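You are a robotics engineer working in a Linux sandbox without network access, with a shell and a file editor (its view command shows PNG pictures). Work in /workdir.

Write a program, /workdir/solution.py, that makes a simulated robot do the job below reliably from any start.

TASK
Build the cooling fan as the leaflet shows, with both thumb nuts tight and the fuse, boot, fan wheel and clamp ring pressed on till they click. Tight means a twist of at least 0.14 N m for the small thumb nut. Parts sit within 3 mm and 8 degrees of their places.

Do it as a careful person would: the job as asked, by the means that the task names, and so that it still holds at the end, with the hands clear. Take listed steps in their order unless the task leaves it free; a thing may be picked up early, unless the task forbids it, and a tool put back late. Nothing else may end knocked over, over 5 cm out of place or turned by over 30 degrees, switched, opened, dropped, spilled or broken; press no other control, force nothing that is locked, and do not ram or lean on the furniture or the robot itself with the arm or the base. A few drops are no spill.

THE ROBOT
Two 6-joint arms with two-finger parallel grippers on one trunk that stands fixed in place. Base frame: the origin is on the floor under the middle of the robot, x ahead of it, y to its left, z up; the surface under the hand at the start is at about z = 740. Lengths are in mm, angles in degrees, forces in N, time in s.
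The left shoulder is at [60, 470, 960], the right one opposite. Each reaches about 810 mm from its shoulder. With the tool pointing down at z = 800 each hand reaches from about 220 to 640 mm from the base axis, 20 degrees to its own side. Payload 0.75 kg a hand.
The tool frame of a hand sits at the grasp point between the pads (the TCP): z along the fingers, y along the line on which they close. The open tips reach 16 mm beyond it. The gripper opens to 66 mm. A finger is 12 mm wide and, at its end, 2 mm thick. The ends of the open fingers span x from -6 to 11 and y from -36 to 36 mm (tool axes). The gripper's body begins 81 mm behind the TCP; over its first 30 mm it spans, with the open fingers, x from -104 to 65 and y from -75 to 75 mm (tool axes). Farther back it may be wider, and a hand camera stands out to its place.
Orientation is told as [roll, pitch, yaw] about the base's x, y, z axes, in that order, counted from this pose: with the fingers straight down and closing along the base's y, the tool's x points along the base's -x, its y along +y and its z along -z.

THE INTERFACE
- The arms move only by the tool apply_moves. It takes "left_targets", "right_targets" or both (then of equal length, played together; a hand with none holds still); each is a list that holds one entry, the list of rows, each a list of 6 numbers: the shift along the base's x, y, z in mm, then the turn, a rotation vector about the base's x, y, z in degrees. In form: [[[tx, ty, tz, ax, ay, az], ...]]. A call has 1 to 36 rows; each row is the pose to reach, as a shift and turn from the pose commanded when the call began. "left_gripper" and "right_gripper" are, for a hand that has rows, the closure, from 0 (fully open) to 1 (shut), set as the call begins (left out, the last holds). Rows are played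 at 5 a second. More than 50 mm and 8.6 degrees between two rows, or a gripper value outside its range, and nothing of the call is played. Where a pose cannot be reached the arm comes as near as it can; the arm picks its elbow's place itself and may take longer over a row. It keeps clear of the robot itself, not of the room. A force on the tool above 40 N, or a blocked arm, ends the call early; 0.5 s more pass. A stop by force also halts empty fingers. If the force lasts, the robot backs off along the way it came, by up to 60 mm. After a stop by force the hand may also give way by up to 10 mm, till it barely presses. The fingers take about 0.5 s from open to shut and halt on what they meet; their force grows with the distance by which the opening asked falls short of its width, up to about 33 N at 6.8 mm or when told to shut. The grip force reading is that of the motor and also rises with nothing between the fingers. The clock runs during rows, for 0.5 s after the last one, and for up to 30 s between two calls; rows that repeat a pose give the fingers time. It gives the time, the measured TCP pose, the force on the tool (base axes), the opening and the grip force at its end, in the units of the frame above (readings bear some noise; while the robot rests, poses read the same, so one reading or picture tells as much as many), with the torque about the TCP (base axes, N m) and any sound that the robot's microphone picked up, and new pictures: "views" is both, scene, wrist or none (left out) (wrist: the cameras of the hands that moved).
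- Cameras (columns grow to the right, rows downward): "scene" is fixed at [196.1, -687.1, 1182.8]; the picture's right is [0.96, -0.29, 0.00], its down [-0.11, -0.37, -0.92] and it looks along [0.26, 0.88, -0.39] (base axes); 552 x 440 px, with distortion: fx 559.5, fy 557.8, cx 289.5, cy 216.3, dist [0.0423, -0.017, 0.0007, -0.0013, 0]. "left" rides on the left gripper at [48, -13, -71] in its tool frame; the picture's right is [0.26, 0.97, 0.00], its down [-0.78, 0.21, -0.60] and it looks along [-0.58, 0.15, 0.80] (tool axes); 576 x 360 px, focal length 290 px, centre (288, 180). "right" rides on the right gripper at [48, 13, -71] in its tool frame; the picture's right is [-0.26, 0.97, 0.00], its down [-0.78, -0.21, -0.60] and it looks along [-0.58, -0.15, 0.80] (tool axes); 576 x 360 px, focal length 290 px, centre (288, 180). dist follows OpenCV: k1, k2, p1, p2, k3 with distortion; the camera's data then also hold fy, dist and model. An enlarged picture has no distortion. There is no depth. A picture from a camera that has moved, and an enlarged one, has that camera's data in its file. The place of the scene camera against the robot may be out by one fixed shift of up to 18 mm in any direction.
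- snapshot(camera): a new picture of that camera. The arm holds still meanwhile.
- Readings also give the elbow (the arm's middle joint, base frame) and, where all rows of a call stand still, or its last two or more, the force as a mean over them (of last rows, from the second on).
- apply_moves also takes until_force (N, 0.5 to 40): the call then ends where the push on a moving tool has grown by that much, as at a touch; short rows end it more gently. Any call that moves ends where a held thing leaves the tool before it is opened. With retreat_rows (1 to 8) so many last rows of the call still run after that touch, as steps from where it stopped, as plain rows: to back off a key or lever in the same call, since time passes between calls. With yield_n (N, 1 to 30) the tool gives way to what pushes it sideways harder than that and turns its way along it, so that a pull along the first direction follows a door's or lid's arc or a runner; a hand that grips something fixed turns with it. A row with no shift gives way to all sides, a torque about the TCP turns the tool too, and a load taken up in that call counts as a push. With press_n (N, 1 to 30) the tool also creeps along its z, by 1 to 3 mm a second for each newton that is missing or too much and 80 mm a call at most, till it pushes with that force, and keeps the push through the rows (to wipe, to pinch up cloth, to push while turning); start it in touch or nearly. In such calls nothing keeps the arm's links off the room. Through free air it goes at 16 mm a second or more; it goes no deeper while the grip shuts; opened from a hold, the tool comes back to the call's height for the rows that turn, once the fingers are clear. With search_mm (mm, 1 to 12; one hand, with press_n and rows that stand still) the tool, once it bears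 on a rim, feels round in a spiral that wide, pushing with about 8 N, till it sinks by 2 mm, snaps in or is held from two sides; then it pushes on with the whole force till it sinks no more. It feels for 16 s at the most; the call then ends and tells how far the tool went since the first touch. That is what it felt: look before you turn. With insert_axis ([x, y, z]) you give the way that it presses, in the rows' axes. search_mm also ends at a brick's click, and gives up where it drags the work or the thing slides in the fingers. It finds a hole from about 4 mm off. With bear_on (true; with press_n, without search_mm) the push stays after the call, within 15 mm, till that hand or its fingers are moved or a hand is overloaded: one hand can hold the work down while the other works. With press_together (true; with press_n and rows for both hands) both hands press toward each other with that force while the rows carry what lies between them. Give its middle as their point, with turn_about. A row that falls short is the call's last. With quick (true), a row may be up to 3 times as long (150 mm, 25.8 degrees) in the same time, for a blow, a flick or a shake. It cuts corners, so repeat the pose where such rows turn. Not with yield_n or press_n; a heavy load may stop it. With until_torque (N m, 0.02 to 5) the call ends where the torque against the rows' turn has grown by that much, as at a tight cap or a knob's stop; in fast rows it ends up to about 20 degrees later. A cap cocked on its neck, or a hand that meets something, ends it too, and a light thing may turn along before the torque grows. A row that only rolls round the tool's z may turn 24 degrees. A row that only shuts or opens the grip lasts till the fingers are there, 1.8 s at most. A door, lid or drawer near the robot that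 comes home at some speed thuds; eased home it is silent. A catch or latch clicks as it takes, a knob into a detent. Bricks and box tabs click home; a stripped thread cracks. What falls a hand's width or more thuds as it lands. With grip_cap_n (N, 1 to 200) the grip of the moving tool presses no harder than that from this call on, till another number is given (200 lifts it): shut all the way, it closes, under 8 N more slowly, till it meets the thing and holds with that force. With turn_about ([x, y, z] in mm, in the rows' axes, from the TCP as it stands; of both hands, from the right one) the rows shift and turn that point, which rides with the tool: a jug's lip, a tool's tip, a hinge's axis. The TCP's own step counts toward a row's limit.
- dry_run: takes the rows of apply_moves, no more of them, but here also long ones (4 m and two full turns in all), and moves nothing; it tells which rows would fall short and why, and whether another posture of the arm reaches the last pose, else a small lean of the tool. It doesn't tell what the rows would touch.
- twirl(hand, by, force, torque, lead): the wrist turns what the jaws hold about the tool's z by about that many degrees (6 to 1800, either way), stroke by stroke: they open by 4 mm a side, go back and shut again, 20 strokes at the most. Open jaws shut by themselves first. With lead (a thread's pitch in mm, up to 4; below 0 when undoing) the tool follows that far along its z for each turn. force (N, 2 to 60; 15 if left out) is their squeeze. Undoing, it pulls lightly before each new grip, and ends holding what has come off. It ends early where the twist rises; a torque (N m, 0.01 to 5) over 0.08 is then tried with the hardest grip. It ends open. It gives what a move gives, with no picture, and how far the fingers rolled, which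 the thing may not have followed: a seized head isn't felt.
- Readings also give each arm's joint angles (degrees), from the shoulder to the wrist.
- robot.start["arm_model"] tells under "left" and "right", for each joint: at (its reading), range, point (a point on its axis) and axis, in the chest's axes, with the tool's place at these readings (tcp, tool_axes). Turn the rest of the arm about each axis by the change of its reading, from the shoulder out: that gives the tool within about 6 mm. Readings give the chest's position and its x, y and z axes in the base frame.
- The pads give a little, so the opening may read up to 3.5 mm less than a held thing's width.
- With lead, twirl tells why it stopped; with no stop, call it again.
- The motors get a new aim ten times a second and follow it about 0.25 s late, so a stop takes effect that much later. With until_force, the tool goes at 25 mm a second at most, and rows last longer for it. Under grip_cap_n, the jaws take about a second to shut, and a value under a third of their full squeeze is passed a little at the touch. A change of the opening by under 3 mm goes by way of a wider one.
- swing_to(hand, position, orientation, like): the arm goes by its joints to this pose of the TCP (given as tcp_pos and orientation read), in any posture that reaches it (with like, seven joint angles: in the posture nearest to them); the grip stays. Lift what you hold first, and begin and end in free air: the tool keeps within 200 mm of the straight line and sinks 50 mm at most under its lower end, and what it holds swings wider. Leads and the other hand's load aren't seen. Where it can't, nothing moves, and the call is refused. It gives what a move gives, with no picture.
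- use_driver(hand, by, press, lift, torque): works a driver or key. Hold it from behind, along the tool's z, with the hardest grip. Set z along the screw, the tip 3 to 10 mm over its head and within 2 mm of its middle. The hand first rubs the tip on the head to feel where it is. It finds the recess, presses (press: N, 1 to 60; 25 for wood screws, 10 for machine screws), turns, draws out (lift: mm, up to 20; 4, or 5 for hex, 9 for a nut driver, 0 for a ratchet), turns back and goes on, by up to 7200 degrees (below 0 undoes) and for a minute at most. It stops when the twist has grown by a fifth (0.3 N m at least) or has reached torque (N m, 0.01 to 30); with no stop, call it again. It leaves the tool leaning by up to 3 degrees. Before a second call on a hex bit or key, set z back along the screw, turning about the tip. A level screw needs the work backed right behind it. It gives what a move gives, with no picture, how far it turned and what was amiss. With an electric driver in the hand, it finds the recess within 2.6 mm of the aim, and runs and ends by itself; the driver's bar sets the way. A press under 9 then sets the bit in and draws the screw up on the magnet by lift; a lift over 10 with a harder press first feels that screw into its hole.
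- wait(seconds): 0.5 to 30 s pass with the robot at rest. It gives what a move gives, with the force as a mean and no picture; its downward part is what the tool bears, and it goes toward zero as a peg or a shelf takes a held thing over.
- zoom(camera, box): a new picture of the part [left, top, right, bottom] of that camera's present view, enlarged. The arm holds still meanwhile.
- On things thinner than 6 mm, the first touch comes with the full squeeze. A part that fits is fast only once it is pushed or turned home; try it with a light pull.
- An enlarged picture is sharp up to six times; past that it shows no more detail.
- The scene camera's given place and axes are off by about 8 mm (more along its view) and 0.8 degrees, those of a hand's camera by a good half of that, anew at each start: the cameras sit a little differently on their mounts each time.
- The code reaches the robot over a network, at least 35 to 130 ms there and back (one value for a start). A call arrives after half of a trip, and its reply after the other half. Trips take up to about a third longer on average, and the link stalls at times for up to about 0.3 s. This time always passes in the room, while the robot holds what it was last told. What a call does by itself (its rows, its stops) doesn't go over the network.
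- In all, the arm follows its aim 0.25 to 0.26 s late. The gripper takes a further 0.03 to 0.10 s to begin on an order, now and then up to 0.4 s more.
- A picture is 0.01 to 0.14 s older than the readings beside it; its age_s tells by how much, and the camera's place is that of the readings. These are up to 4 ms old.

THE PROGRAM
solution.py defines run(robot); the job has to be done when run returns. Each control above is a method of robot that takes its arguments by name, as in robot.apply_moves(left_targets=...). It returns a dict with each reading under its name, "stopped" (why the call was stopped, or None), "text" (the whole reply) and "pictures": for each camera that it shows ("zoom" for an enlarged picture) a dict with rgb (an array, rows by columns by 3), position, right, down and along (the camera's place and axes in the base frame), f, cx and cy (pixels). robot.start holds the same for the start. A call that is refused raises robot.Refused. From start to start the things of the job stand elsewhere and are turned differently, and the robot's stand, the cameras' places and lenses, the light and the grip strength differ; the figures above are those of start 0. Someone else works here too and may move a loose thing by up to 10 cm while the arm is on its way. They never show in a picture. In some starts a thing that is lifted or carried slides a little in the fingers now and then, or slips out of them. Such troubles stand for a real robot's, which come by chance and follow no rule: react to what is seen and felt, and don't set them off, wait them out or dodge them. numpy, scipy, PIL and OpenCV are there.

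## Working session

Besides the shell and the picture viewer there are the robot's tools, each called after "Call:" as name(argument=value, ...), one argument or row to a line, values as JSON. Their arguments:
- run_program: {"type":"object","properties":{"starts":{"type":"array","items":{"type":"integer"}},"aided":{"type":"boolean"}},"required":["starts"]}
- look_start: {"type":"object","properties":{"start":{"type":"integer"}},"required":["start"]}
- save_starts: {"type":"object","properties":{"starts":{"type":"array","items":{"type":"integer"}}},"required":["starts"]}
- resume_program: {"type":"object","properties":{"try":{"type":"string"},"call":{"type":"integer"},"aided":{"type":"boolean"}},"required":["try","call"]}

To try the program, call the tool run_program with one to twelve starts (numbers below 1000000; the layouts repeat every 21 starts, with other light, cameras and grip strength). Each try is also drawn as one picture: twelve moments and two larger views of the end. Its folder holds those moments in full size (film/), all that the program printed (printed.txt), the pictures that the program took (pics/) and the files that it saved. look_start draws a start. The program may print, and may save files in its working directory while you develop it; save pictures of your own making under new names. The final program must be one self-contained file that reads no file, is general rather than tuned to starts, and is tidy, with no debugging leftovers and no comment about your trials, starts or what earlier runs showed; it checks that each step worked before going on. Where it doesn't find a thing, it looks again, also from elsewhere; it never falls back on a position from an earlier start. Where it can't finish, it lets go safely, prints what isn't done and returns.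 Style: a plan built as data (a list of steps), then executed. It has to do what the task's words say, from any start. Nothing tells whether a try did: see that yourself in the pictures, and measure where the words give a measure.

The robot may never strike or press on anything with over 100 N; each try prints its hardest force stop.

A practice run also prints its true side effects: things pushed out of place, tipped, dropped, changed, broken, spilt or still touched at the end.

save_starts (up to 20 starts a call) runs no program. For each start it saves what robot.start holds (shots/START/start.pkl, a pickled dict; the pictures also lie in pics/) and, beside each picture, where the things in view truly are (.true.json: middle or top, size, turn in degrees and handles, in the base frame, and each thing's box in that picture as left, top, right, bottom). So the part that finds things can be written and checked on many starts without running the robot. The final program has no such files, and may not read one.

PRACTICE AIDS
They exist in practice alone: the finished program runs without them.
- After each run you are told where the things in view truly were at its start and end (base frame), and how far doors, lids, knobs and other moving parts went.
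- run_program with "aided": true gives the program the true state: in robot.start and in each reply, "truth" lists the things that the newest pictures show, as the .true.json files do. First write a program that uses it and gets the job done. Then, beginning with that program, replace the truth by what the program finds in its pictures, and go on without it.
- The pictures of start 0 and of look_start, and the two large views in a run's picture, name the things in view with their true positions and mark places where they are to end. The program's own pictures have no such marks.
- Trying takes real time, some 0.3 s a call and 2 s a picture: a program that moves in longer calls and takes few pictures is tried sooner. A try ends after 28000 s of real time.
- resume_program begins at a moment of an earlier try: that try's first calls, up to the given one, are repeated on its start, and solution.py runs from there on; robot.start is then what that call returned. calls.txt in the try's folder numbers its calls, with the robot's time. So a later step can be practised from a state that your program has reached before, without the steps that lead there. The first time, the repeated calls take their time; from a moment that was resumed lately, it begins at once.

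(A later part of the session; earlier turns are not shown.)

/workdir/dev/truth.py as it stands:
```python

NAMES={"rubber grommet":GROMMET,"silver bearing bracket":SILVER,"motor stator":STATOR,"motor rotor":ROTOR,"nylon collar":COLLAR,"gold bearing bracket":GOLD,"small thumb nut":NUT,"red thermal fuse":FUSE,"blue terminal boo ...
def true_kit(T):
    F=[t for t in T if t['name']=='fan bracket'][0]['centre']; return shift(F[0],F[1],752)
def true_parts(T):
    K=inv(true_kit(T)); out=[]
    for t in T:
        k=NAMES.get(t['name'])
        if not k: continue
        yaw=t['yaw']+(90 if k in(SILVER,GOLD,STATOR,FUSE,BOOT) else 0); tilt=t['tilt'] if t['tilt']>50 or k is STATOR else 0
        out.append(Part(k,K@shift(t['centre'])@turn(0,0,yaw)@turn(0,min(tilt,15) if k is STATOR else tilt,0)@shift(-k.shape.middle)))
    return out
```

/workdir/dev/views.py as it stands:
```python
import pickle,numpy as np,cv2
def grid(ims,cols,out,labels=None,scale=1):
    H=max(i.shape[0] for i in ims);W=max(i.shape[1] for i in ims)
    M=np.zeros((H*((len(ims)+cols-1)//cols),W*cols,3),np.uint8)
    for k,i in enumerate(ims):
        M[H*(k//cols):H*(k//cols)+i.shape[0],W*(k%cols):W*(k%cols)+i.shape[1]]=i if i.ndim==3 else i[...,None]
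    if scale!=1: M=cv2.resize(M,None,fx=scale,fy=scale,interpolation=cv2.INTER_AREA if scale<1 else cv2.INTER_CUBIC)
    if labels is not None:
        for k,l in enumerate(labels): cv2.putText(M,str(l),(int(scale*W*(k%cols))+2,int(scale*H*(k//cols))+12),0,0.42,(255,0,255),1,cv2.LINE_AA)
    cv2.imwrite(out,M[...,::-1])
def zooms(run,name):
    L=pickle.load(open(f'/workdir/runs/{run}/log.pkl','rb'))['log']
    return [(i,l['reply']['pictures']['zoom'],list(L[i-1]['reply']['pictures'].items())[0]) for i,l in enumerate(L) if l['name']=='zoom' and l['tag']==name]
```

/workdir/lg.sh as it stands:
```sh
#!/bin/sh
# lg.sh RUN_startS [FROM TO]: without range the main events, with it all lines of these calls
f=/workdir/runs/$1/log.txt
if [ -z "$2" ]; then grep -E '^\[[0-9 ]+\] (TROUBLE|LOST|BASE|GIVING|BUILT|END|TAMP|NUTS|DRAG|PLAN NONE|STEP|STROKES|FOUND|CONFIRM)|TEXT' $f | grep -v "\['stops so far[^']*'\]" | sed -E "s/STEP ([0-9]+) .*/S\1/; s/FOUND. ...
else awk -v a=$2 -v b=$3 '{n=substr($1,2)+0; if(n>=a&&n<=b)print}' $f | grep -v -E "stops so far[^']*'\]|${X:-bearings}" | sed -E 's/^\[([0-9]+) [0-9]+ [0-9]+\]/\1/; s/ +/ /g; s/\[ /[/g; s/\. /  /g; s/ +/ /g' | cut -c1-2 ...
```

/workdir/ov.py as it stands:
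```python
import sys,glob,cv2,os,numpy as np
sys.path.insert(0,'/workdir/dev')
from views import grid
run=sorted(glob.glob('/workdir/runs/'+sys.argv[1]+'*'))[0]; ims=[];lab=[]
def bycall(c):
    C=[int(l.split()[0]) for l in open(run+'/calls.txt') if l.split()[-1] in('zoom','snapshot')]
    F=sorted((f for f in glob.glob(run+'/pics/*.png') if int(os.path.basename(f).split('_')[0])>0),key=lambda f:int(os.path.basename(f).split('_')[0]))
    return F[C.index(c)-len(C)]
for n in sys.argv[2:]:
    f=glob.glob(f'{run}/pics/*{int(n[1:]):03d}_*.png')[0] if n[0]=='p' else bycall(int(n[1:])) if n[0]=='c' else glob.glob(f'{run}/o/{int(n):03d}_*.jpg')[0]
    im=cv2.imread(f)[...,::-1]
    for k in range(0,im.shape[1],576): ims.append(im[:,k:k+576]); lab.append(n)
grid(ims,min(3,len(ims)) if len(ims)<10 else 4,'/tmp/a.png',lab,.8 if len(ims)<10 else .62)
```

```bash
cd /workdir; grep FOUND runs/042_start20/log.txt | cut -c1-900; X='bearings|edge|glide|wiggle' N=40 ./lg.sh 042_start20 211 304 | cut -c1-220; sed -n 1,200p dev/harness.py | grep -n "pickle\|def " | head -40; grep -n "^def " dev/lib.py; cat dev/det1.py
```

```text
[156 142 239] FOUND fan wheel [  39. -278.   21.] T1; stator [-189.  310.    5.] T12; gold bracket [-197.  -99.   -3.] T0; thumb nut [-202.   41.   -4.] T1; thumb nut [-201. -145.   -4.] T2; fuse [  -8. -168.    9.] T1; boot [-156. -199.   -5.] T1; grommet [-162. -142.   -6.] T90; grommet [-175.  188.   -7.] T0; silver bracket [-118.  -21.    5.] T1; rotor [ -56. -121.   41.] T1; collar [ 29. 106.   5.] T1 MISSING ['clamp ring']
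211 refit o007 grommet sc 0.88 sh 0.92 gr -0.7 [-11.2 32.5 18.1] tilt 2 [1.1 -1.3] yaw -42.5 moved [-0 0.3 0.1 1.3 1.1 0 ] TRUE d[1 0 0.] T0 Y-8 z[18 28.]
211 check_seat -> 0.34866289906940295
211 STEP 2 put a grommet on the right stud
212 CHECKPOINT 2
212 PLAN grommet [-162 -142 -6.] T90 right (0, 0, 6.5) az -5 lean 34 -> [-11 -32 18.] T0 az 0 lean 55 [51 54 75 -79 42 -69.] 0.0 1.3s
213 travel right [54 26 117 -60 35 110.] True
216 refit o008 gold bracket sc 0.73 sh 0.40 gr 2.1 [-197 -98.3 -11.6] tilt 1 [-0 -1.2] yaw 75.6 moved [-0.3 0.8 1.8 1.2 0.4 0.1] TRUE d[-1 1 1.] T0 Y166 z[-12 9.]
218 refit o009 thumb nut sc 0.80 sh 0.67 gr 2.4 [-202.7 -145.4 -10.6] tilt 1 [1.3 -0.4] yaw -2.5 moved [-2.2 -0.3 2.8 -0.3 3.1 0 ] TRUE d[-2 -1 2.] T0 Y85 z[-12 7.]
220 refit o010 grommet sc 0.52 sh 1.00 gr -0.7 [-159.4 -138.4 -7.5] tilt 50 [-39.3 -19.7] yaw -148.5 moved [-2.4 3.9 -1.6 4.1 41.2 26.4] TRUE d[-151 -172 -27.] T0 Y-8 z[18 28.]
223 refit o011 grommet sc 0.58 sh 1.00 gr 1.7 [-165.3 -143.1 -1.6] tilt 71 [-43 33.2] yaw 168.1 moved [-10.3 -0.8 5 3.5 19 -26.5] TRUE d[-157 -172 -23.] T0 Y-8 z[18 28.]
223 TROUBLE Trouble('the grommet lies otherwise than it seemed') ['carry_out', 'action', 'fit_part', 'pick', 'grasp', 'look']
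225 grip 27.4 -> 27.5 0.1 moved [0.1 0.1 0.2 -0.2 0.2 0.4]
228 grip 36.1 -> 35.8 0.1 moved [0 0 -0 -0 -0 0.]
231 CHECKPOINT 2
231 PLAN grommet [-169 -140 0.] T71 right (0, 0, 6.5) az -37 lean 16 -> [-11 -32 28.] T180 az 0 lean 55 [50 55 74 -79 42 -68.] 4.0 2.9s
232 travel right [48 31 98 -21 54 99.] True
235 refit o012 gold bracket sc 0.66 sh 0.30 gr -0.9 [-195.4 -98.7 -12 ] tilt 2 [-1 -1.6] yaw 74.3 moved [1.6 0 -0.4 1.5 -1 -1.5] TRUE d[0 0 1.] T0 Y166 z[-12 9.]
237 refit o013 thumb nut sc 0.69 sh 1.00 gr -0.0 [-200.8 -145.7 -11.4] tilt 1 [0.3 -0.7] yaw -10.0 moved [1.3 -0 -0.5 0.7 0.2 -0 ] TRUE d[-1 -1 1.] T0 Y85 z[-12 7.]
239 refit o014 grommet sc 0.61 sh 1.00 gr 3.2 [-156 -141.2 -3 ] tilt 90 [-57.2 2.4] yaw 169.8 moved [9.3 1.9 -1.4 -0.8 -19.8 33.9] TRUE d[-149 -173 -26.] T0 Y-8 z[18 28.]
239 TROUBLE Trouble('the grommet lies otherwise than it seemed') ['carry_out', 'action', 'fit_part', 'pick', 'grasp', 'look']
241 CHECKPOINT 2
241 PLAN grommet [-161 -141 -3.] T90 right (0, 0, 6.5) az -2 lean 39 -> [-11 -32 18.] T0 az 0 lean 50 [50 54 72 -68 41 -79.] 0.0 1.0s
242 travel right [56 27 120 -75 37 123.] True
245 refit o015 gold bracket sc 0.64 sh 0.34 gr 0.1 [-196.1 -100 -13.2] tilt 1 [-1 -0.9] yaw 75.7 moved [-0.8 -0.4 -1.1 0.9 -1 0.7] TRUE d[-0 -1 -1.] T0 Y166 z[-12 9.]
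247 refit o016 thumb nut sc 0.85 sh 0.51 gr 0.2 [-201.1 -146.4 -12.1] tilt 0 [-0.1 0.2] yaw -16.1 moved [-0.4 -0.5 -0.3 -0.3 -0.2 -0 ] TRUE d[-1 -1 0.] T0 Y85 z[-12 7.]
249 refit o017 grommet sc 0.53 sh 1.00 gr -0.7 [-159.9 -142.6 -1.8] tilt 180 [-0 -0.] yaw -8.6 moved [-3.9 -1.4 -8.9 3.8 89.9 -0 ] TRUE d[-148 -175 -30.] T0 Y-8 z[18 28.]
252 refit o018 grommet sc 0.60 sh 0.88 gr 1.3 [-165.7 -143.5 -2.2] tilt 71 [-45.3 29.7] yaw 108.6 moved [-10 -1.3 4.2 1.3 19.6 -28.3] TRUE d[-158 -173 -24.] T0 Y-8 z[18 28.]
252 TROUBLE Trouble('the grommet lies otherwise than it seemed') ['carry_out', 'action', 'fit_part', 'pick', 'grasp', 'look']
254 grip 36.1 -> 35.8 0.0 moved [1.2 0.3 0.6 0.1 -0.2 0 ]
257 CHECKPOINT 2
257 PLAN grommet [-170 -141 -1.] T71 right (0, 0, 6.5) az -33 lean 16 -> [-11 -32 28.] T180 az 0 lean 55 [51 55 74 -78 43 -69.] 4.0 3.3s
258 travel right [48 30 100 -20 52 94.] True
261 refit o019 gold bracket sc 0.70 sh 0.33 gr -0.8 [-195 -98.4 -12.6] tilt 3 [-2 -1.7] yaw 73.7 moved [1.5 2.3 0.1 1.7 -1.9 -2.9] TRUE d[1 0 -0.] T0 Y166 z[-12 9.]
263 refit o020 thumb nut sc 0.69 sh 1.00 gr 0.2 [-200.6 -145.9 -11.8] tilt 1 [0.2 -0.6] yaw -17.2 moved [0.6 0.5 0.3 0.6 0.2 0 ] TRUE d[-1 -1 1.] T0 Y85 z[-12 7.]
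265 refit o021 grommet sc 0.59 sh 1.00 gr 0.4 [-160.5 -138.5 5.6] tilt 90 [-57 5.4] yaw 83.9 moved [5.2 5 7.8 -2 -19.8 26.8] TRUE d[-154 -170 -17.] T0 Y-8 z[18 28.]
265 TROUBLE Trouble('the grommet lies otherwise than it seemed') ['carry_out', 'action', 'fit_part', 'pick', 'grasp', 'look']
267 CHECKPOINT 2
267 PLAN grommet [-166 -138 6.] T90 right (0, 0, 6.5) az -5 lean 40 -> [-11 -32 18.] T0 az 0 lean 50 [49 54 72 -67 41 100.] 0.0 0.3s
268 travel right [58 27 118 -70 40 -57.] True
271 refit o022 gold bracket sc 0.78 sh 1.00 gr 0.4 [-196.3 -98.5 -11.8] tilt 1 [1.2 -0.5] yaw 75.9 moved [-1.3 1.3 0.6 0.5 1.2 0.7] TRUE d[-0 0 1.] T0 Y166 z[-12 9.]
3:import pickle,os,time,glob,traceback
6:def log(*a): print('[%d %.0f %.0f]'%(_S['n']+_S['n0'],_S['clock'],time.time()-_S['t0']),*a,file=_LOG,flush=True)
9:    def __init__(s,r): s._r=r; s.start=r.start; s.Refused=r.Refused
10:    def __getattr__(s,k):
12:        def g(**kw):
21:def overlay(pic,items):
28:def keep(tag,ims):
31:def wrapf(owner,name):
32:    def deco(w):
37:def ps(T): return '%s tilt %.0f %s yaw %.1f'%(T[:3,3].round(1),tilt_of(T),np.degrees(T[:2,2]).round(1),heading(T[:3,0]))
38:def slim(p):
41:def near_truth(part,pose):
46:def flush_fit():
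50:        pickle.dump(dict(pics=[slim(p) for p in pictures],before=b,after=r.pose,state=st,kind=part.kind.name,part=world.parts.index(part) if part in world.parts else None),open('o/%s.pkl'%o[1:],'wb'))
53:def _(f,world,part,pictures,reach,prior):
59:def _(f,arm,*a,**k): flush_fit(); return f(arm,*a,**k)
61:def _(f,world,arm,pictures,*a):
64:def _(f,world,*a):
68:def _(f,world,part): flush_fit(); log('LOST',part.kind.name,part.middle.round()); f(world,part)
70:def _(f,arm,goal,point,weights,touching=False,push=0):
74:def _(f,arm,path,width=None,touching=False,strain=0.0,**k):
76:    f(arm,path,width,touching,strain,**k); pickle.dump(dict(b,q1=arm.joints,o1=arm.ordered,w=arm.width,F=arm.force,T=arm.torque),_REC); _REC.flush()
79:def _(f,arm,push):
82:def _(f,arm,goal,*a,**k):
85:def _(f,arm,width,*a,**k):
88:def _(f,world,arm,goal,*a,**k):
91:def _(f,world,part,*a,**k):
93:    if not m: log('PLAN NONE',part.kind.name,ps(part.pose)); pickle.dump(state_of(world),open('noway%d.pkl'%_S['n'],'wb')); return m
97:def _(f,world,pictures,*a):
99:    pickle.dump(dict(state=st,pics=[dict(slim(p),scr=[s[1] for s in p.screens]) for p in pictures]),open('survey%d.pkl'%_S['n'],'wb'))
102:def _(f,world,part):
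105:def _(f,world,part,pictures):
108:def _(f,part,pose,picture,screens):
111:    def _w(f,*a,_n=_n,**k):
118:def _(f,*a):
120:def nut_yaws(world):
123:def _(f,*a):
126:def _(f,world):
132:def state_of(w):
135:def set_state(w,st):
9:def rawcam(raw):
12:def draw(pic,items,crop=None,up=1,gamma=1):
25:def fitparams(make,P,free,views,prior,rounds=4,slop=1.0,pri=3.0,verbose=True,anchored=False):
51:def runlog(run): return pickle.load(open(f'/workdir/runs/{run}/log.pkl','rb'))
53:def truths(s):
65:def fakeworld(layout):
69:def unslim(d): return Picture(dict(rgb=d['rgb'],f=d['focal'],cx=d['centre'][0]+.5,cy=d['centre'][1]+.5),d['camera'])
70:def loadviews(f):
73:def defaults(f): return {k:v.default for k,v in _insp.signature(f).parameters.items()}
74:def loadsurvey(s):
80:def recs(run):
85:def unslim(d):
88:def world_of(st):
94:def loadfit(run,n):
99:def scatter(panels,cols=3,out='/tmp/a.png',W=420,H=300):
113:def lastrun(r):
119:def rawpic(run,call):
123:def ckpt(run,call):
128:def survey(run,n=None):
133:def crops(items,mm=16,size=300,cols=4,gamma=.6,k=0):
144:def fitpics(run,n):
from lib import *
import lib; lib._m.confirm=lambda w,p:(print("  confirm",p.kind.name,p.middle.round()),w.parts.append(p))
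cv2.setNumThreads(1)
import lib; DBG=[]; _o=fit_near
def _f(w,k,*a):
    f=_o(w,k,*a); DBG.append((k,f)); return f
lib._m.fit_near=_f
from det4 import sets
for s in sys.argv[1:]:
    w,P,T=dict(sets())[s](); t0=time.time(); DBG.clear(); find_parts(w,P,GROMMET); msg=[]; lo=(9,''); hi=(0,'')
    for t in T:
        c=[p for p in w.parts if p.kind is t.kind and norm(p.middle-t.middle)<14]
        sc=max([f.score for k,f in DBG if k is t.kind and norm(apply(f.pose,k.shape.middle)-t.middle)<14],default=0); lo=min(lo,(round(sc,2),t.kind.name))
        if not c: msg.append('MISS %s %s %.2f'%(t.kind.name,t.middle.round(),sc))
        else:
            a,b=tilt_of(c[0].pose),tilt_of(t.pose)
            if t.kind.reversible or t.kind in(FUSE,BOOT): a,b=min(a,180-a),min(b,180-b)
            if abs(a-b)>17: msg.append('tilt %s %.0f/%.0f'%(t.kind.name,a,b))
    for k,f in DBG:
        m=apply(f.pose,k.shape.middle)
        if not any(t.kind is k and norm(m-t.middle)<max(14,k.shape.radius) for t in T):
            on=[t.kind.name for t in T if norm(m-t.middle)<max(14,t.shape.radius)]
            hi=max(hi,(round(f.score,2),k.name+str(on or m.round())))
    for p in w.parts:
        if not any(t.kind is p.kind and norm(p.middle-t.middle)<14 for t in T): msg.append('FALSE %s %s'%(p.kind.name,p.middle.round()))
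    print(s,'%.0fs'%(time.time()-t0),'lo',*lo,'hi',*hi,'|','; '.join(msg),flush=True)
    pickle.dump([(p.kind.name,p.pose) for p in w.parts],open(f'/tmp/found{s}.pkl','wb'))
```

```bash
cd /workdir; python ov.py 042_start20 10 11 14 17 c139 c149; sed -n 80,160p dev/lib.py; cat dev/det4.py | head -30
```

```text
def recs(run):
    f=open(f'/workdir/runs/{run}/rec.pkl','rb'); R=[]
    while True:
        try: R.append(pickle.load(f))
        except EOFError: return R
def unslim(d):
    rgb=d['rgb'] if d['rgb'].ndim==3 else cv2.imdecode(d['rgb'],1)
    return Picture(dict(rgb=rgb,f=d['focal'],cx=d['centre'][0]+.5,cy=d['centre'][1]+.5),d['camera'])
def world_of(st):
    w=World(FakeRobot(0)); K={k.name:k for k in KIT}
    w.place_base(st['fan']); w.robot_base=st['base']; w.parts=[Part(K[n],**{k:v for k,v in d.items() if k in Part.__dataclass_fields__}) for n,d in st['parts']]; w.last_seen={K[k]:v for k,v in st['last_seen'].items()}
    for a,(d,i,j) in zip(w.arms,st['arms']):
        a.__dict__.update(d); a.part=None if i is None else w.parts[i]; a.pinch=a.part and a.part.kind.pinches[j]
    return w
def loadfit(run,n):
    D=pickle.load(open(f'/workdir/runs/{run}/o/{n:03d}.pkl','rb')); w=world_of(D['state']); P=[unslim(d) for d in D['pics']]
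    for p in P:
        a=min(w.arms,key=lambda a:norm((a.pose@a.mount)[:3,3]-p.eye)); p.screens=a.screens(p.camera); p.arm=a
    return w,(w.parts[D['part']] if D['part'] is not None else None),P,D
def scatter(panels,cols=3,out='/tmp/a.png',W=420,H=300):
    """panels: (title,[(x,y,colour),...])"""
    ims=[]
    for title,sets in panels:
        im=np.full((H,W,3),255,np.uint8); X=np.concatenate([np.ravel(s[0]) for s in sets]); Y=np.concatenate([np.ravel(s[1]) for s in sets])
        x0,x1,y0,y1=X.min(),X.max()+1e-6,Y.min(),Y.max()+1e-6; f=lambda x,y:(int(40+(x-x0)/(x1-x0)*(W-50)),int(H-22-(y-y0)/(y1-y0)*(H-45)))
        for lo,hi,ax in((x0,x1,0),(y0,y1,1)):
            st=10**np.floor(np.log10((hi-lo)/2)); st*=2 if (hi-lo)/st>10 else 1
            for v in np.arange(np.ceil(lo/st),hi/st)*st:
                a,b=(f(v,y0),f(v,y1)) if ax==0 else (f(x0,v),f(x1,v)); cv2.line(im,a,b,(225,)*3); cv2.putText(im,'%g'%round(v,3),(a[0]-10,H-6) if ax==0 else (2,a[1]+3),0,.35,(0,0,0))
        for x,y,c in sets:
            for a,b in zip(np.ravel(x),np.ravel(y)): cv2.circle(im,f(a,b),2,c[::-1],-1)
        cv2.putText(im,title,(45,14),0,.45,(0,0,0)); ims.append(im)
    ims+=[ims[0]*0]*(-len(ims)%cols); cv2.imwrite(out,np.vstack([np.hstack(ims[i:i+cols]) for i in range(0,len(ims),cols)]))
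def lastrun(r):
    P=np.vstack([r['q0'],r['path']]); out=np.zeros(6)
    for j in range(6):
        d=np.diff(P[:,j])[::-1]; d=d[abs(d)>1e-9]
        if len(d): s=np.sign(d[0]); k=np.argmax(np.r_[np.sign(d)!=s,True]); out[j]=d[:k].sum()
    return out
def rawpic(run,call):
    d=f'/workdir/runs/{run}'; C=[int(l.split()[0]) for l in open(d+'/calls.txt') if l.split()[-1] in('zoom','snapshot')]
    F=sorted((f for f in glob.glob(d+'/pics/*.png') if int(os.path.basename(f).split('_')[0])>0),key=lambda f:int(os.path.basename(f).split('_')[0]))
    f=F[C.index(call)-len(C)]; J=json.load(open(f[:-4]+'.json')); J['rgb']=cv2.imread(f)[...,::-1]; return J
def ckpt(run,call):
    t=float([l for l in open(f'/workdir/runs/{run}/calls.txt') if l.split()[0]==str(call)][0].split()[1])
    for f in sorted(glob.glob('/workdir/ckpt/*.pkl'),key=lambda f:abs(float(os.path.basename(f).split('_')[0])-t)):
        st,tag,n=pickle.load(open(f,'rb'))
        if n==call: return world_of(st)
def survey(run,n=None):
    D=pickle.load(open(sorted(glob.glob(f'/workdir/runs/{run}/survey{n or "*"}.pkl'),key=os.path.getmtime)[0],'rb')); P=[]; w=world_of(D['state'])
    for d in D['pics']:
        p=unslim(d); side=1 if (inv(d['scr'][0])@d['camera'])[1,3]<0 else -1; p.screens=[(fingers(66.0),d['scr'][0]),(hand_shape(66.0,-side),d['scr'][1])]; P.append(p)
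    return w,P
def crops(items,mm=16,size=300,cols=4,gamma=.6,k=0):
    ims=[];lab=[]
    for run,ns in items:
        for n in ns:
            d=pickle.load(open(f'/workdir/runs/{run}/o/{n:03d}.pkl','rb'))
            for e in (d['pics'] if k is None else d['pics'][k:k+1]):
                e['rgb']=cv2.imdecode(e['rgb'],1); p=unslim(e); kind=[x for x in KIT if x.name==d['kind']][0]
                m=apply(d['after'],kind.shape.middle); c=p.project(m); r=int(p.scale(m)*mm)
                im=cv2.getRectSubPix(p.rgb,(2*r,2*r),(float(c[0]),float(c[1])))
                ims.append(cv2.resize((255*(im/255.)**gamma).astype(np.uint8),(size,size),interpolation=cv2.INTER_CUBIC)); lab.append(run[9:]+' %d'%n)
    grid(ims,cols,'/tmp/a.png',lab,1)
def fitpics(run,n):
    d=pickle.load(open(f'/workdir/runs/{run}/o/{n:03d}.pkl','rb')); P=[]
    for e in d['pics']:
        e['rgb']=cv2.imdecode(e['rgb'],1); P.append(unslim(e))
    return d,P
from lib import *
cv2.setNumThreads(1)
def sets():
    for s in (4,9,42,43,44,47,48,49,50,51,52,53,54,55,56,57,58,59,61,62): yield str(s),lambda s=s:loadsurvey(s)
    for r,n in (('035_start7',128),('035_start9',128),('036_start1',128),('036_start11',131),('038_start2',128),('038_start32',128),('039_start14',128),('039_start16',128)):
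        yield r,lambda r=r,n=n:(*survey(r,n),true_parts(truths(int(r[9:]))))
def layers(world,shape,pictures):
    height = min(np.ptp(shape.cloud[:, 2]) / 2 + 3, 20)
    cells, in_open = bench_cells(world, 4, height)
    colours, amounts = np.unique(shape.colours, return_counts=True)
    points, known = cells.reshape(-1, 3), [(BASE, world.base), (LEAFLET, np.eye(4)), *world.solids()]
    out=[]
    for picture in pictures:
        seen = picture.shows(points, known)
        if seen.any():
            tints = tints_at(picture, points, points[seen]).reshape(cells.shape)
            out.append((seen.reshape(in_open.shape),clutter_at(picture, cells).astype(np.float16),tints.astype(np.float16)))
    return cells,in_open,out
if __name__=='__main__':
  for i,(name,f) in enumerate(sets()):
    if i%2!=int(sys.argv[1]): continue
    w,P,T=f(); D={}
    for k in KIT: D[k.name]=(layers(w,k.shape,P),[t.middle for t in T if t.kind is k])
    pickle.dump(D,open('/tmp/lay_%s.pkl'%name,'wb'))
  if sys.argv[1]=='0':
    for n,m in ((449,(84,290,18)),(605,(84,290,18)),(892,(-311,-57,6)),(1004,(-311,-57,6))):
        w,P=survey('039_start16',n); pickle.dump({'stator':(layers(w,STATOR.shape,P),[np.array(m)])},open('/tmp/lay_x%d.pkl'%n,'wb'))
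```

View /tmp/a.png

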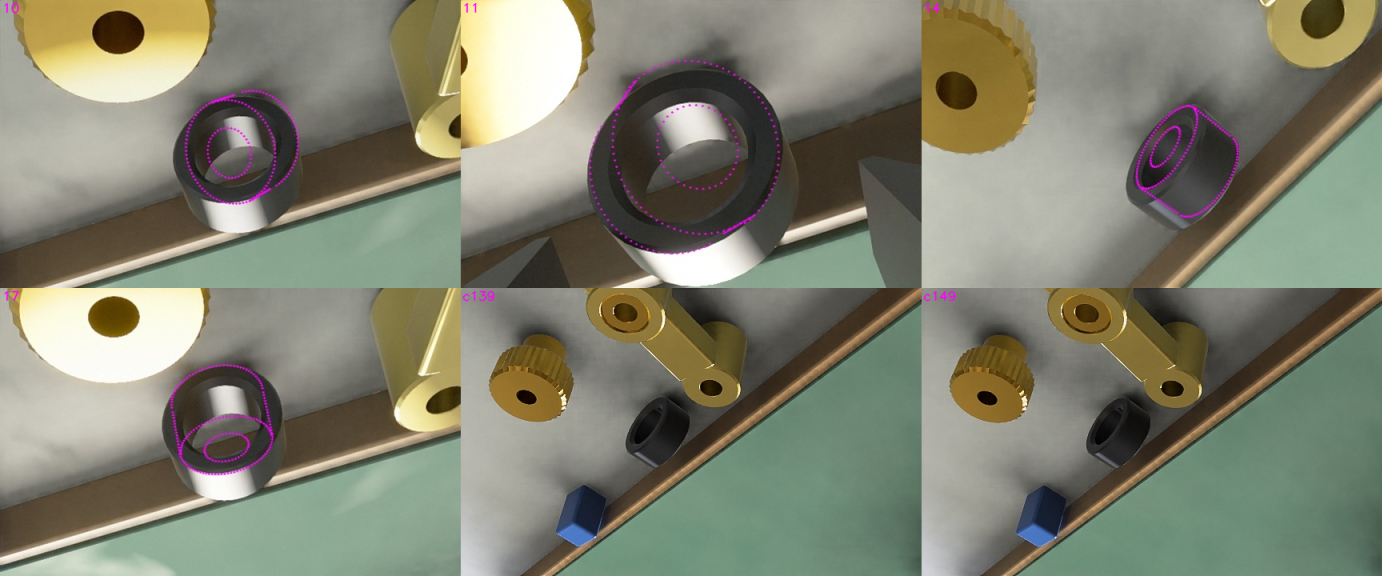

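```bash
cd /workdir; cat src/40_vision.py; sed -n 1,177p src/20_shape.py
```

```text
# ---------------------------------------------------------------------------
# Fitting the models to the edges in pictures
# ---------------------------------------------------------------------------

BLACK_LEVEL = 45.0


class Picture:
    """A picture, with the pose of its camera, the solids that may hide things in it and how many mm it may be out."""

    def __init__(self, raw, camera, screens=()):
        self.rgb = np.ascontiguousarray(raw["rgb"], np.uint8)
        self.focal = float(raw["f"])
        self.centre = np.array([raw["cx"], raw["cy"]], float) - 0.5
        self.size = np.array(self.rgb.shape[1::-1])
        self.camera, self.slack = camera, 1e-3
        self.screens = list(screens)
        self.smooth = cv2.GaussianBlur(self.rgb.astype(np.float32), (0, 0), 0.8)
        self.fields = {}

    @property
    def eye(self):
        return self.camera[:3, 3]

    def project(self, points):
        local = apply(inv(self.camera), points)
        return local[..., :2] / np.maximum(local[..., 2:], 1e-3) * self.focal + self.centre

    def scale(self, point):
        """Pixels per mm at a point."""
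        return self.focal / max((point - self.eye) @ self.camera[:3, 2], 20.0)

    def rays(self, pixels):
        flat = (np.asarray(pixels, float) - self.centre) / self.focal
        return flat @ self.camera[:3, :2].T + self.camera[:3, 2]

    def on_level(self, pixels, z):
        rays = self.rays(pixels)
        return self.eye + rays * (z - self.eye[2]) / np.minimum(rays[..., 2:], -1e-3)

    def holds(self, pixels, margin=3):
        return ((pixels > margin) & (pixels < self.size - 1 - margin)).all(-1)

    def shows(self, points, screens=()):
        """Which points are in the picture and behind no screen."""
        shows = self.holds(self.project(points))
        for shape, pose in [*self.screens, *screens]:
            back = inv(pose)
            shows[shows] = ~shape.hides(apply(back, points[shows]), apply(back, self.eye))
        return shows

    def colours(self, points):
        pixels = np.clip(self.project(points).round().astype(int), 0, self.size - 1)
        return self.rgb[pixels[:, 1], pixels[:, 0]].astype(float)

    def edge_field(self, shrink):
        """Edge strength times the doubled and fourfold edge direction, in a shrunk copy."""
        if shrink not in self.fields:
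            small = cv2.resize(self.smooth, None, fx=1 / shrink, fy=1 / shrink, interpolation=cv2.INTER_AREA)
            small = 100 * np.log(small + BLACK_LEVEL)
            small = small - 0.7 * cv2.GaussianBlur(small, (0, 0), 2.5)
            gx, gy = (cv2.Scharr(small, cv2.CV_32F, *order) / 32 for order in ((1, 0), (0, 1)))
            cos, sin = (gx * gx - gy * gy).sum(2), (2 * gx * gy).sum(2)
            power = np.hypot(cos, sin) + 1e-6
            strength = power / (power + max(1.5, 8 * np.percentile(power[::3, ::3], 40)))
            cos, sin = cos / power, sin / power
            layers = np.dstack([cos, sin, 0.6 * (cos * cos - sin * sin), 1.2 * cos * sin]) * strength[..., None]
            self.fields[shrink] = cv2.GaussianBlur(layers.astype(np.float32), (0, 0), 0.9)
        return self.fields[shrink]


@dataclass
class Trace:
    """The visible edge points of a model in one picture."""
    index: np.ndarray
    points: np.ndarray
    pixels: np.ndarray
    normals: np.ndarray
    spans: np.ndarray
    contour: np.ndarray
    share: float


def trace(shape, pose, picture, screens=(), stride=1, screened=True):
    points, tangents, lengths, contour, shows = shape.outline(apply(inv(pose), picture.eye), stride)
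    whole = max(lengths[shows].sum(), 1e-6)
    if screened:
        shows[shows] = picture.shows(apply(pose, points[shows]), screens)
    points, steps = points[shows], tangents[shows] * lengths[shows, None]
    pixels = picture.project(apply(pose, points))
    along = (picture.project(apply(pose, points + 0.1 * steps)) - pixels) * 10
    return Trace(np.flatnonzero(shows), points, pixels, unit(along[:, ::-1] * (1, -1)),
                 np.linalg.norm(along, axis=1), contour[shows], lengths[shows].sum() / whole)


def edges_near(picture, drawn, reach, keep=4):
    """For each traced point, the offsets and strengths of the clearest edges along its normal."""
    offsets = np.arange(-reach - 2, reach + 3, dtype=np.float32)
    along = drawn.normals[:, ::-1] * (1, -1) * np.clip(drawn.spans, 2, 12)[:, None]
    grid = (drawn.pixels[None, :, None] + drawn.normals[None, :, None] * offsets[:, None]
            + along[None, :, None] * np.linspace(-0.4, 0.4, 5)[:, None, None, None]).astype(np.float32)
    strips = cv2.remap(picture.smooth, grid.reshape(-1, len(offsets), 2), None, cv2.INTER_LINEAR,
                       borderMode=cv2.BORDER_REPLICATE).reshape(5, -1, len(offsets), 3)
    profile = strips.mean(0)
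    slope = np.linalg.norm(profile[:, 2:] - profile[:, :-2], axis=2) / 2
    before, peak, after = slope[:, :-2], slope[:, 1:-1], slope[:, 2:]
    gain = 100 / (profile[:, 2:-2].mean(2) + BLACK_LEVEL)
    contrast = peak * gain
    skew = gain * np.linalg.norm(strips[4] - strips[0], axis=2)[:, 2:-2] / (0.8 * np.linalg.norm(along, axis=1)[:, None] + 1e-6)
    floor = max(1.6, 3.0 * np.percentile(contrast, 25)) if reach > 5 else 2.0
    strength = np.where((peak >= before) & (peak > after), contrast ** 2 / (contrast ** 2 + floor ** 2 + 3 * skew ** 2), 0)
    strength *= (contrast / (contrast.max(1, keepdims=True) + 1e-6)) ** 0.3
    where = offsets[2:-2] + np.clip(0.5 * (after - before) / np.maximum(2 * peak - before - after, 1e-6), -1, 1)
    best = np.argsort(-strength, axis=1)[:, :keep]
    return np.take_along_axis(where, best, 1), np.take_along_axis(strength, best, 1)


def pixel_rates(picture, pose, drawn):
    """How far each traced point has moved along its normal, and its rate for a nudge of the pose."""
    points = apply(pose, drawn.points)
    local = apply(inv(picture.camera), points)
    flat = local[:, :2] / local[:, 2:]
    pull = np.c_[drawn.normals, -(drawn.normals * flat).sum(1)] * picture.focal / local[:, 2:] @ picture.camera[:3, :3].T
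    moved = ((flat * picture.focal + picture.centre - drawn.pixels) * drawn.normals).sum(1)
    return moved, np.c_[pull, np.radians(np.cross(points - pose[:3, 3], pull))]


def sureness(mm, degrees, axes=None):
    """The information matrix of a pose that is known to within so many mm and degrees."""
    information = np.diag(1 / np.r_[np.ones(3) * mm, np.ones(3) * degrees] ** 2)
    if axes is None:
        return information
    both = np.kron(np.eye(2), axes[:3, :3])
    return both @ information @ both.T


@dataclass
class Fit:
    """A fitted pose: score is the share of the visible edges that were found, share that of the edges in view."""
    pose: np.ndarray
    score: float = 0.0
    share: float = 0.0
    information: np.ndarray = None
    grown: float = 0.0


def best_fit(fits):
    return max(fits, key=lambda fit: fit.score, default=Fit(np.eye(4)))


def loosened(information, mm, degrees):
    return np.linalg.inv(np.linalg.inv(information) + np.linalg.inv(sureness(mm, degrees)))


def fused(first, second):
    information = first.information + second.information
    step = np.linalg.solve(information, second.information @ difference(second.pose, first.pose))
    return replace(first, pose=nudged(first.pose, step), information=information)


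def refine(shape, pose, pictures, prior, slop=2.0, screens=(), anchor=None, stride=1, size_doubt=1e-4):
    """Pull the model onto the edges within about slop mm; prior tells how well anchor is known.

    In each picture the thing may seem larger than it is by about the share size_doubt, and set aside by the picture's slack.
    """
    anchor = pose if anchor is None else anchor
    doubts = np.ravel([(size_doubt, picture.slack, picture.slack) for picture in pictures])
    fit, warps = Fit(pose, information=prior), 0 * doubts
    for blur in (slop, max(slop / 3, 0.25), 0.12):
        views = []
        for picture, which in zip(pictures, np.eye(len(pictures))):
            drawn = trace(shape, pose, picture, screens, stride)
            if len(drawn.points) >= 6:
                scale = picture.scale(apply(pose, drawn.points.mean(0)))
                outward = drawn.pixels - picture.project(apply(pose, shape.middle))
                warp = which @ warps.reshape(-1, 3)
                drawn.pixels = drawn.pixels + outward * warp[0] + scale * warp[1:]
                views.append((picture, drawn, scale, np.kron(which, np.c_[(outward * drawn.normals).sum(1), scale * drawn.normals]),
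                              *edges_near(picture, drawn, int(np.clip(2 * blur * scale, 4, 48)))))
        if not views:
            return Fit(pose, information=prior)
        for ease in (0.8, 0.6, 0.45, 0.33, 0.25):
            information = block_diag(prior, np.diag(1 / doubts ** 2))
            pull = np.r_[prior @ difference(anchor, pose), -warps / doubts ** 2]
            found = total = 1e-9
            for picture, drawn, scale, warping, where, strength in views:
                moved, rates = pixel_rates(picture, pose, drawn)
                rates, noise = np.c_[rates, warping], np.hypot(0.6, 0.1 * scale)
                misses = where - (moved + warping @ warps)[:, None]
                odds = strength ** 2 * np.exp(-0.5 * misses ** 2 / (noise ** 2 + (blur * ease * scale) ** 2))
                worth = np.minimum(drawn.spans / 6, 1) * np.where(drawn.contour, 1, 0.5)
                weights = worth * odds.sum(1) / (odds.sum(1) + 0.15) / noise ** 2
                information += (rates.T * weights) @ rates
                pull += (rates.T * weights) @ ((odds * misses).sum(1) / (odds.sum(1) + 1e-9))
                found += worth @ (strength * np.exp(-0.5 * (misses / np.hypot(1.0, 0.25 * scale)) ** 2)).max(1)
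                total += worth.sum()
            step = np.linalg.solve(information, pull)
            pose, warps = nudged(pose, step[:6]), warps + step[6:]
        fit = Fit(pose, found / max(total, 2.0), max(view[1].share for view in views),
                  np.linalg.inv(np.linalg.inv(information)[:6, :6]), max(warps[::3], key=abs))
    return fit


def slide(shape, poses, picture, reach, grain, screens=(), stride=1, screened=True):
    """Slide each pose across the picture by up to reach mm to where its edges match best.

    The match is made at about grain mm a pixel. Gives (match, pose) pairs, the best first.
    """
    results = []
    scale = picture.scale(poses[0][:3, 3])
    shrink = 2 ** (max(0, round(2 * np.log2(scale * grain))) / 2)
    layers = picture.edge_field(shrink)
    margin = int(reach * scale / shrink) + 2
    for pose in poses:
        drawn = trace(shape, pose, picture, screens, stride, screened)
        near = picture.holds(drawn.pixels, -margin * shrink)
        if near.sum() < 6:
            continue
        cells = ((drawn.pixels[near] + 0.5) / shrink).astype(int)
        low, high = cells.min(0), cells.max(0) + 1
        angle = 2 * np.arctan2(drawn.normals[near, 1], drawn.normals[near, 0])
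        worth = (drawn.spans * np.where(drawn.contour, 1, 0.6))[near]
        stamp = np.zeros((*(high - low)[::-1], 4), np.float32)
        np.add.at(stamp, tuple((cells - low).T[::-1]),
                  np.c_[np.cos(angle), np.sin(angle), np.cos(2 * angle), np.sin(2 * angle)] * worth[:, None] / worth.sum())
        window = cv2.warpAffine(layers, np.c_[np.eye(2), margin - low], tuple(map(int, high - low + 2 * margin)),
                                flags=cv2.INTER_NEAREST)
        _, match, _, best = cv2.minMaxLoc(cv2.matchTemplate(window, stamp, cv2.TM_CCORR))
        step = (np.array(best) - margin) * shrink / picture.scale(apply(pose, drawn.points[near].mean(0)))
        results.append((match, shift(picture.camera[:3, :2] @ step) @ pose))
    return sorted(results, key=lambda result: -result[0])


# ---------------------------------------------------------------------------
# Solid models, built from upright tubes and convex blocks
# ---------------------------------------------------------------------------

@dataclass
class Piece:
    """An edge row is: point, tangent, the two face normals, rounding, length."""
    edges: np.ndarray
    skin: np.ndarray = field(default_factory=lambda: np.zeros((0, 6)))
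    colour: str = ""
    tube: tuple = None
    planes: np.ndarray = None
    slack: float = 0.15
    corners: np.ndarray = field(default_factory=lambda: np.zeros((0, 3)))

    def slid(self, pose):
        """The piece after a shift and a turn that keep it upright."""
        turning, edges = pose[:3, :3].T, self.edges
        return replace(self, edges=np.c_[apply(pose, edges[:, :3]), edges[:, 3:12] @ np.kron(np.eye(3), turning), edges[:, 12:]],
                       skin=np.c_[apply(pose, self.skin[:, :3]), self.skin[:, 3:] @ turning],
                       tube=self.tube and (*apply(pose, (*self.tube[:2], 0))[:2], *self.tube[2:4], *self.tube[4:] + pose[2, 3]),
                       planes=None if self.planes is None else self.planes @ inv(pose), corners=apply(pose, self.corners))


def edge_rows(points, tangents, first, second, rounding, length):
    rows = np.zeros((len(points), 14))
    rows[:, :3], rows[:, 3:6], rows[:, 6:9], rows[:, 9:12] = points, tangents, first, second
    rows[:, 12], rows[:, 13] = rounding, length
    return rows


def spread(a, b, step):
    """Evenly spaced points between a and b, and their spacing."""
    a, b = np.asarray(a, float), np.asarray(b, float)
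    count = max(1, int(norm(b - a) / step + 0.37))
    return a + np.multiply.outer((np.arange(count) + 0.5) / count, b - a), norm(b - a) / count


def line(a, b, first=(0, 0, 0), second=(0, 0, 0), rounding=0.0, step=1.0):
    """A straight edge; without face normals it shows from every side."""
    points, length = spread(a, b, step)
    tangent = unit(np.subtract(b, a))
    if np.cross(first, second) @ tangent < 0:
        tangent = -tangent
    return edge_rows(points, tangent, first, second, rounding, length)


def spokes(radius, step):
    count = max(10, int(2 * np.pi * radius / step))
    angles = np.arange(count) * 2 * np.pi / count
    return np.c_[np.cos(angles), np.sin(angles), np.zeros(count)]


def circle(at, radius, z, first, second, rounding, step):
    """A round edge; the face normals are given as (outward, upward)."""
    out = spokes(radius + rounding, step)
    first, second = (unit(out * n[0] + UP * n[1]) for n in (first, second))
    return edge_rows(out * radius + (*at, z), unit(np.cross(first, second)), first, second,
                     rounding, 2 * np.pi * (radius + rounding) / len(out))


def tube(radius, low, high, colour, at=(0, 0), bore=0.0, mouth=(0, 0), rounding=(0, 0), step=1.0):
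    """An upright cylinder; mouth is the bore's chamfer, at the foot and at the top."""
    ends = (*at, low + rounding[0]), (*at, high - rounding[1])
    edges = [line(*ends, rounding=radius, step=step), line(*ends[::-1], rounding=radius, step=step)]
    out = spokes(radius, 3 * step)
    skin = [np.c_[out * radius + (*at, z), out] for z in spread(low, high, 3 * step)[0]]
    for z, side, chamfer, corner in zip((low, high), (-1, 1), mouth, rounding):
        edges.append(circle(at, radius - corner, z - side * corner, (1, 0), (0, side), corner, step))
        if bore:
            edges.append(circle(at, bore + chamfer, z, (-0.01, side), (0, side), 0, step))
        for r in spread(bore + chamfer, radius, 3 * step)[0]:
            out = spokes(r, 3 * step)
            skin.append(np.c_[out * r + (*at, z), out * 0 + UP * side])
    return Piece(np.vstack(edges), np.vstack(skin), colour, tube=(*at, radius, bore, low, high),
                 slack=0.15 + 0.3 * max(rounding))


def block(xs, ys, zs, colour, rounding=0.0, step=1.0):
    spans, axes = np.sort(np.array([xs, ys, zs], float)), np.eye(3)
    core = spans + (rounding, -rounding)
    edges, skin, planes = [], [], []
    for i, j, k in ((0, 1, 2), (1, 2, 0), (2, 0, 1)):
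        for a, b in itertools.product((0, 1), repeat=2):
            foot = axes[j] * core[j, a] + axes[k] * core[k, b]
            edges.append(line(foot + axes[i] * core[i, 0], foot + axes[i] * core[i, 1],
                              axes[j] * (2 * a - 1), axes[k] * (2 * b - 1), rounding, step))
        face = np.array([axes[j] * u + axes[k] * v for u in spread(*spans[j], 3 * step)[0]
                         for v in spread(*spans[k], 3 * step)[0]])
        for a in (0, 1):
            normal = axes[i] * (2 * a - 1)
            planes.append([*normal, -spans[i, a] * (2 * a - 1)])
            skin.append(np.c_[face + axes[i] * spans[i, a], face * 0 + normal])
    return Piece(np.vstack(edges), np.vstack(skin), colour, planes=np.array(planes), slack=0.15 + 0.3 * rounding)


def hull(corners, slack=0.15):
    """A convex solid that only hides and blocks things."""
    planes = ConvexHull(np.array(corners, float)).equations
    distinct = np.unique(planes.round(3), axis=0, return_index=True)[1]
    return Piece(np.zeros((0, 14)), planes=planes[distinct], slack=slack, corners=np.array(corners, float))


class Shape:
    def __init__(self, *pieces):
        self.pieces = pieces
        self.tubes = np.array([(*p.tube, p.slack) for p in pieces if p.tube]).reshape(-1, 7)
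        self.hulls = [p for p in pieces if p.planes is not None]
        self.edges = np.vstack([p.edges for p in pieces])
        skin = np.vstack([p.skin for p in pieces])
        outside = self.distance(skin[:, :3] + 0.3 * skin[:, 3:]) > 0
        self.skin = skin[outside]
        self.colours = np.concatenate([[p.colour] * len(p.skin) for p in pieces])[outside]
        rims = self.edges[:, :3] + unit(self.edges[:, 6:9] + self.edges[:, 9:12]) * self.edges[:, 12:13]
        self.cloud = np.vstack([self.skin[:, :3], rims[::2], *[p.corners for p in pieces]])
        self.middle = (self.cloud.min(0) + self.cloud.max(0)) / 2
        self.radius = np.linalg.norm(self.cloud - self.middle, axis=1).max()

    def distance(self, points):
        """Roughly how far points lie outside the solid."""
        best = np.full(points.shape[:-1], 1e3)
        for x, y, radius, bore, low, high, _ in self.tubes:
            r, z = np.hypot(points[..., 0] - x, points[..., 1] - y), points[..., 2]
            wall = np.maximum(r - radius, bore - r) if bore else r - radius
            best = np.minimum(best, np.maximum(wall, np.maximum(low - z, z - high)))
        for piece in self.hulls:
            sides = piece.planes[:, :3] @ points.reshape(-1, 3).T + piece.planes[:, 3:]
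            best = np.minimum(best, sides.max(0).reshape(best.shape))
        return best

    def summit(self, points):
        """The height of the solid's top over or under some points."""
        best = np.full(len(points), -1e3)
        for x, y, radius, _, _, high, _ in self.tubes:
            best = np.where(np.hypot(points[:, 0] - x, points[:, 1] - y) < radius, np.maximum(best, high), best)
        for piece in self.hulls:
            sides, upward = piece.planes[:, :2] @ points[:, :2].T + piece.planes[:, 3:], piece.planes[:, 2:3]
            top = (-sides / np.maximum(upward, 1e-6))[upward[:, 0] > 0.01].min(0)
            best = np.where((sides + upward * top).max(0) < 0.01, np.maximum(best, top), best)
        return best

    def hides(self, points, eye):
        """Which points the solid hides from the eye."""
        rays = eye - points + 1e-7
        hidden = np.zeros(len(points), bool)
        if len(self.tubes):
            x, y, radius, bore, low, high, slack = self.tubes.T[:, :, None]
            px, py = points[:, 0] - x, points[:, 1] - y
            a, b, c = rays[:, 0] ** 2 + rays[:, 1] ** 2, px * rays[:, 0] + py * rays[:, 1], px * px + py * py
            root = np.sqrt(np.maximum(b * b - a * (c - (radius - slack) ** 2), 0))
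            foot, top = (low + slack - points[:, 2]) / rays[:, 2], (high - slack - points[:, 2]) / rays[:, 2]
            enter = np.maximum(np.maximum((-b - root) / a, np.minimum(foot, top)), 0)
            leave = np.minimum(np.minimum((-b + root) / a, np.maximum(foot, top)), 1)
            widest = np.maximum(c + enter * (2 * b + a * enter), c + leave * (2 * b + a * leave))
            hidden |= ((enter < leave) & (widest > bore ** 2)).any(0)
        for piece in self.hulls:
            rate = piece.planes[:, :3] @ rays.T + 1e-9
            cross = -(piece.planes[:, :3] @ points.T + piece.planes[:, 3:] + piece.slack) / rate
            enter = np.where(rate < 0, cross, 0).max(0, initial=0)
            hidden |= enter < np.where(rate > 0, cross, 1).min(0, initial=1)
        return hidden

    def outline(self, eye, stride=1):
        """The edges as seen from the eye: points, tangents, lengths, which are contours, which show."""
        edges = self.edges[::stride]
        view = unit(eye - edges[:, :3])
        tangents, first, second = edges[:, 3:6], edges[:, 6:9], edges[:, 9:12]
        front = ((first * view).sum(1) > 0) | ~first.any(1)
        back = (second * view).sum(1) > 0
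        contour = front != back
        sideways = unit(np.cross(tangents, view)) * np.where(front, 1, -1)[:, None]
        points = edges[:, :3] + np.where(contour[:, None], sideways, unit(first + second)) * edges[:, 12:13]
        shows = front | back
        shows[shows] = ~self.hides(points[shows], eye)
        return points, tangents, edges[:, 13] * stride, contour, shows
```

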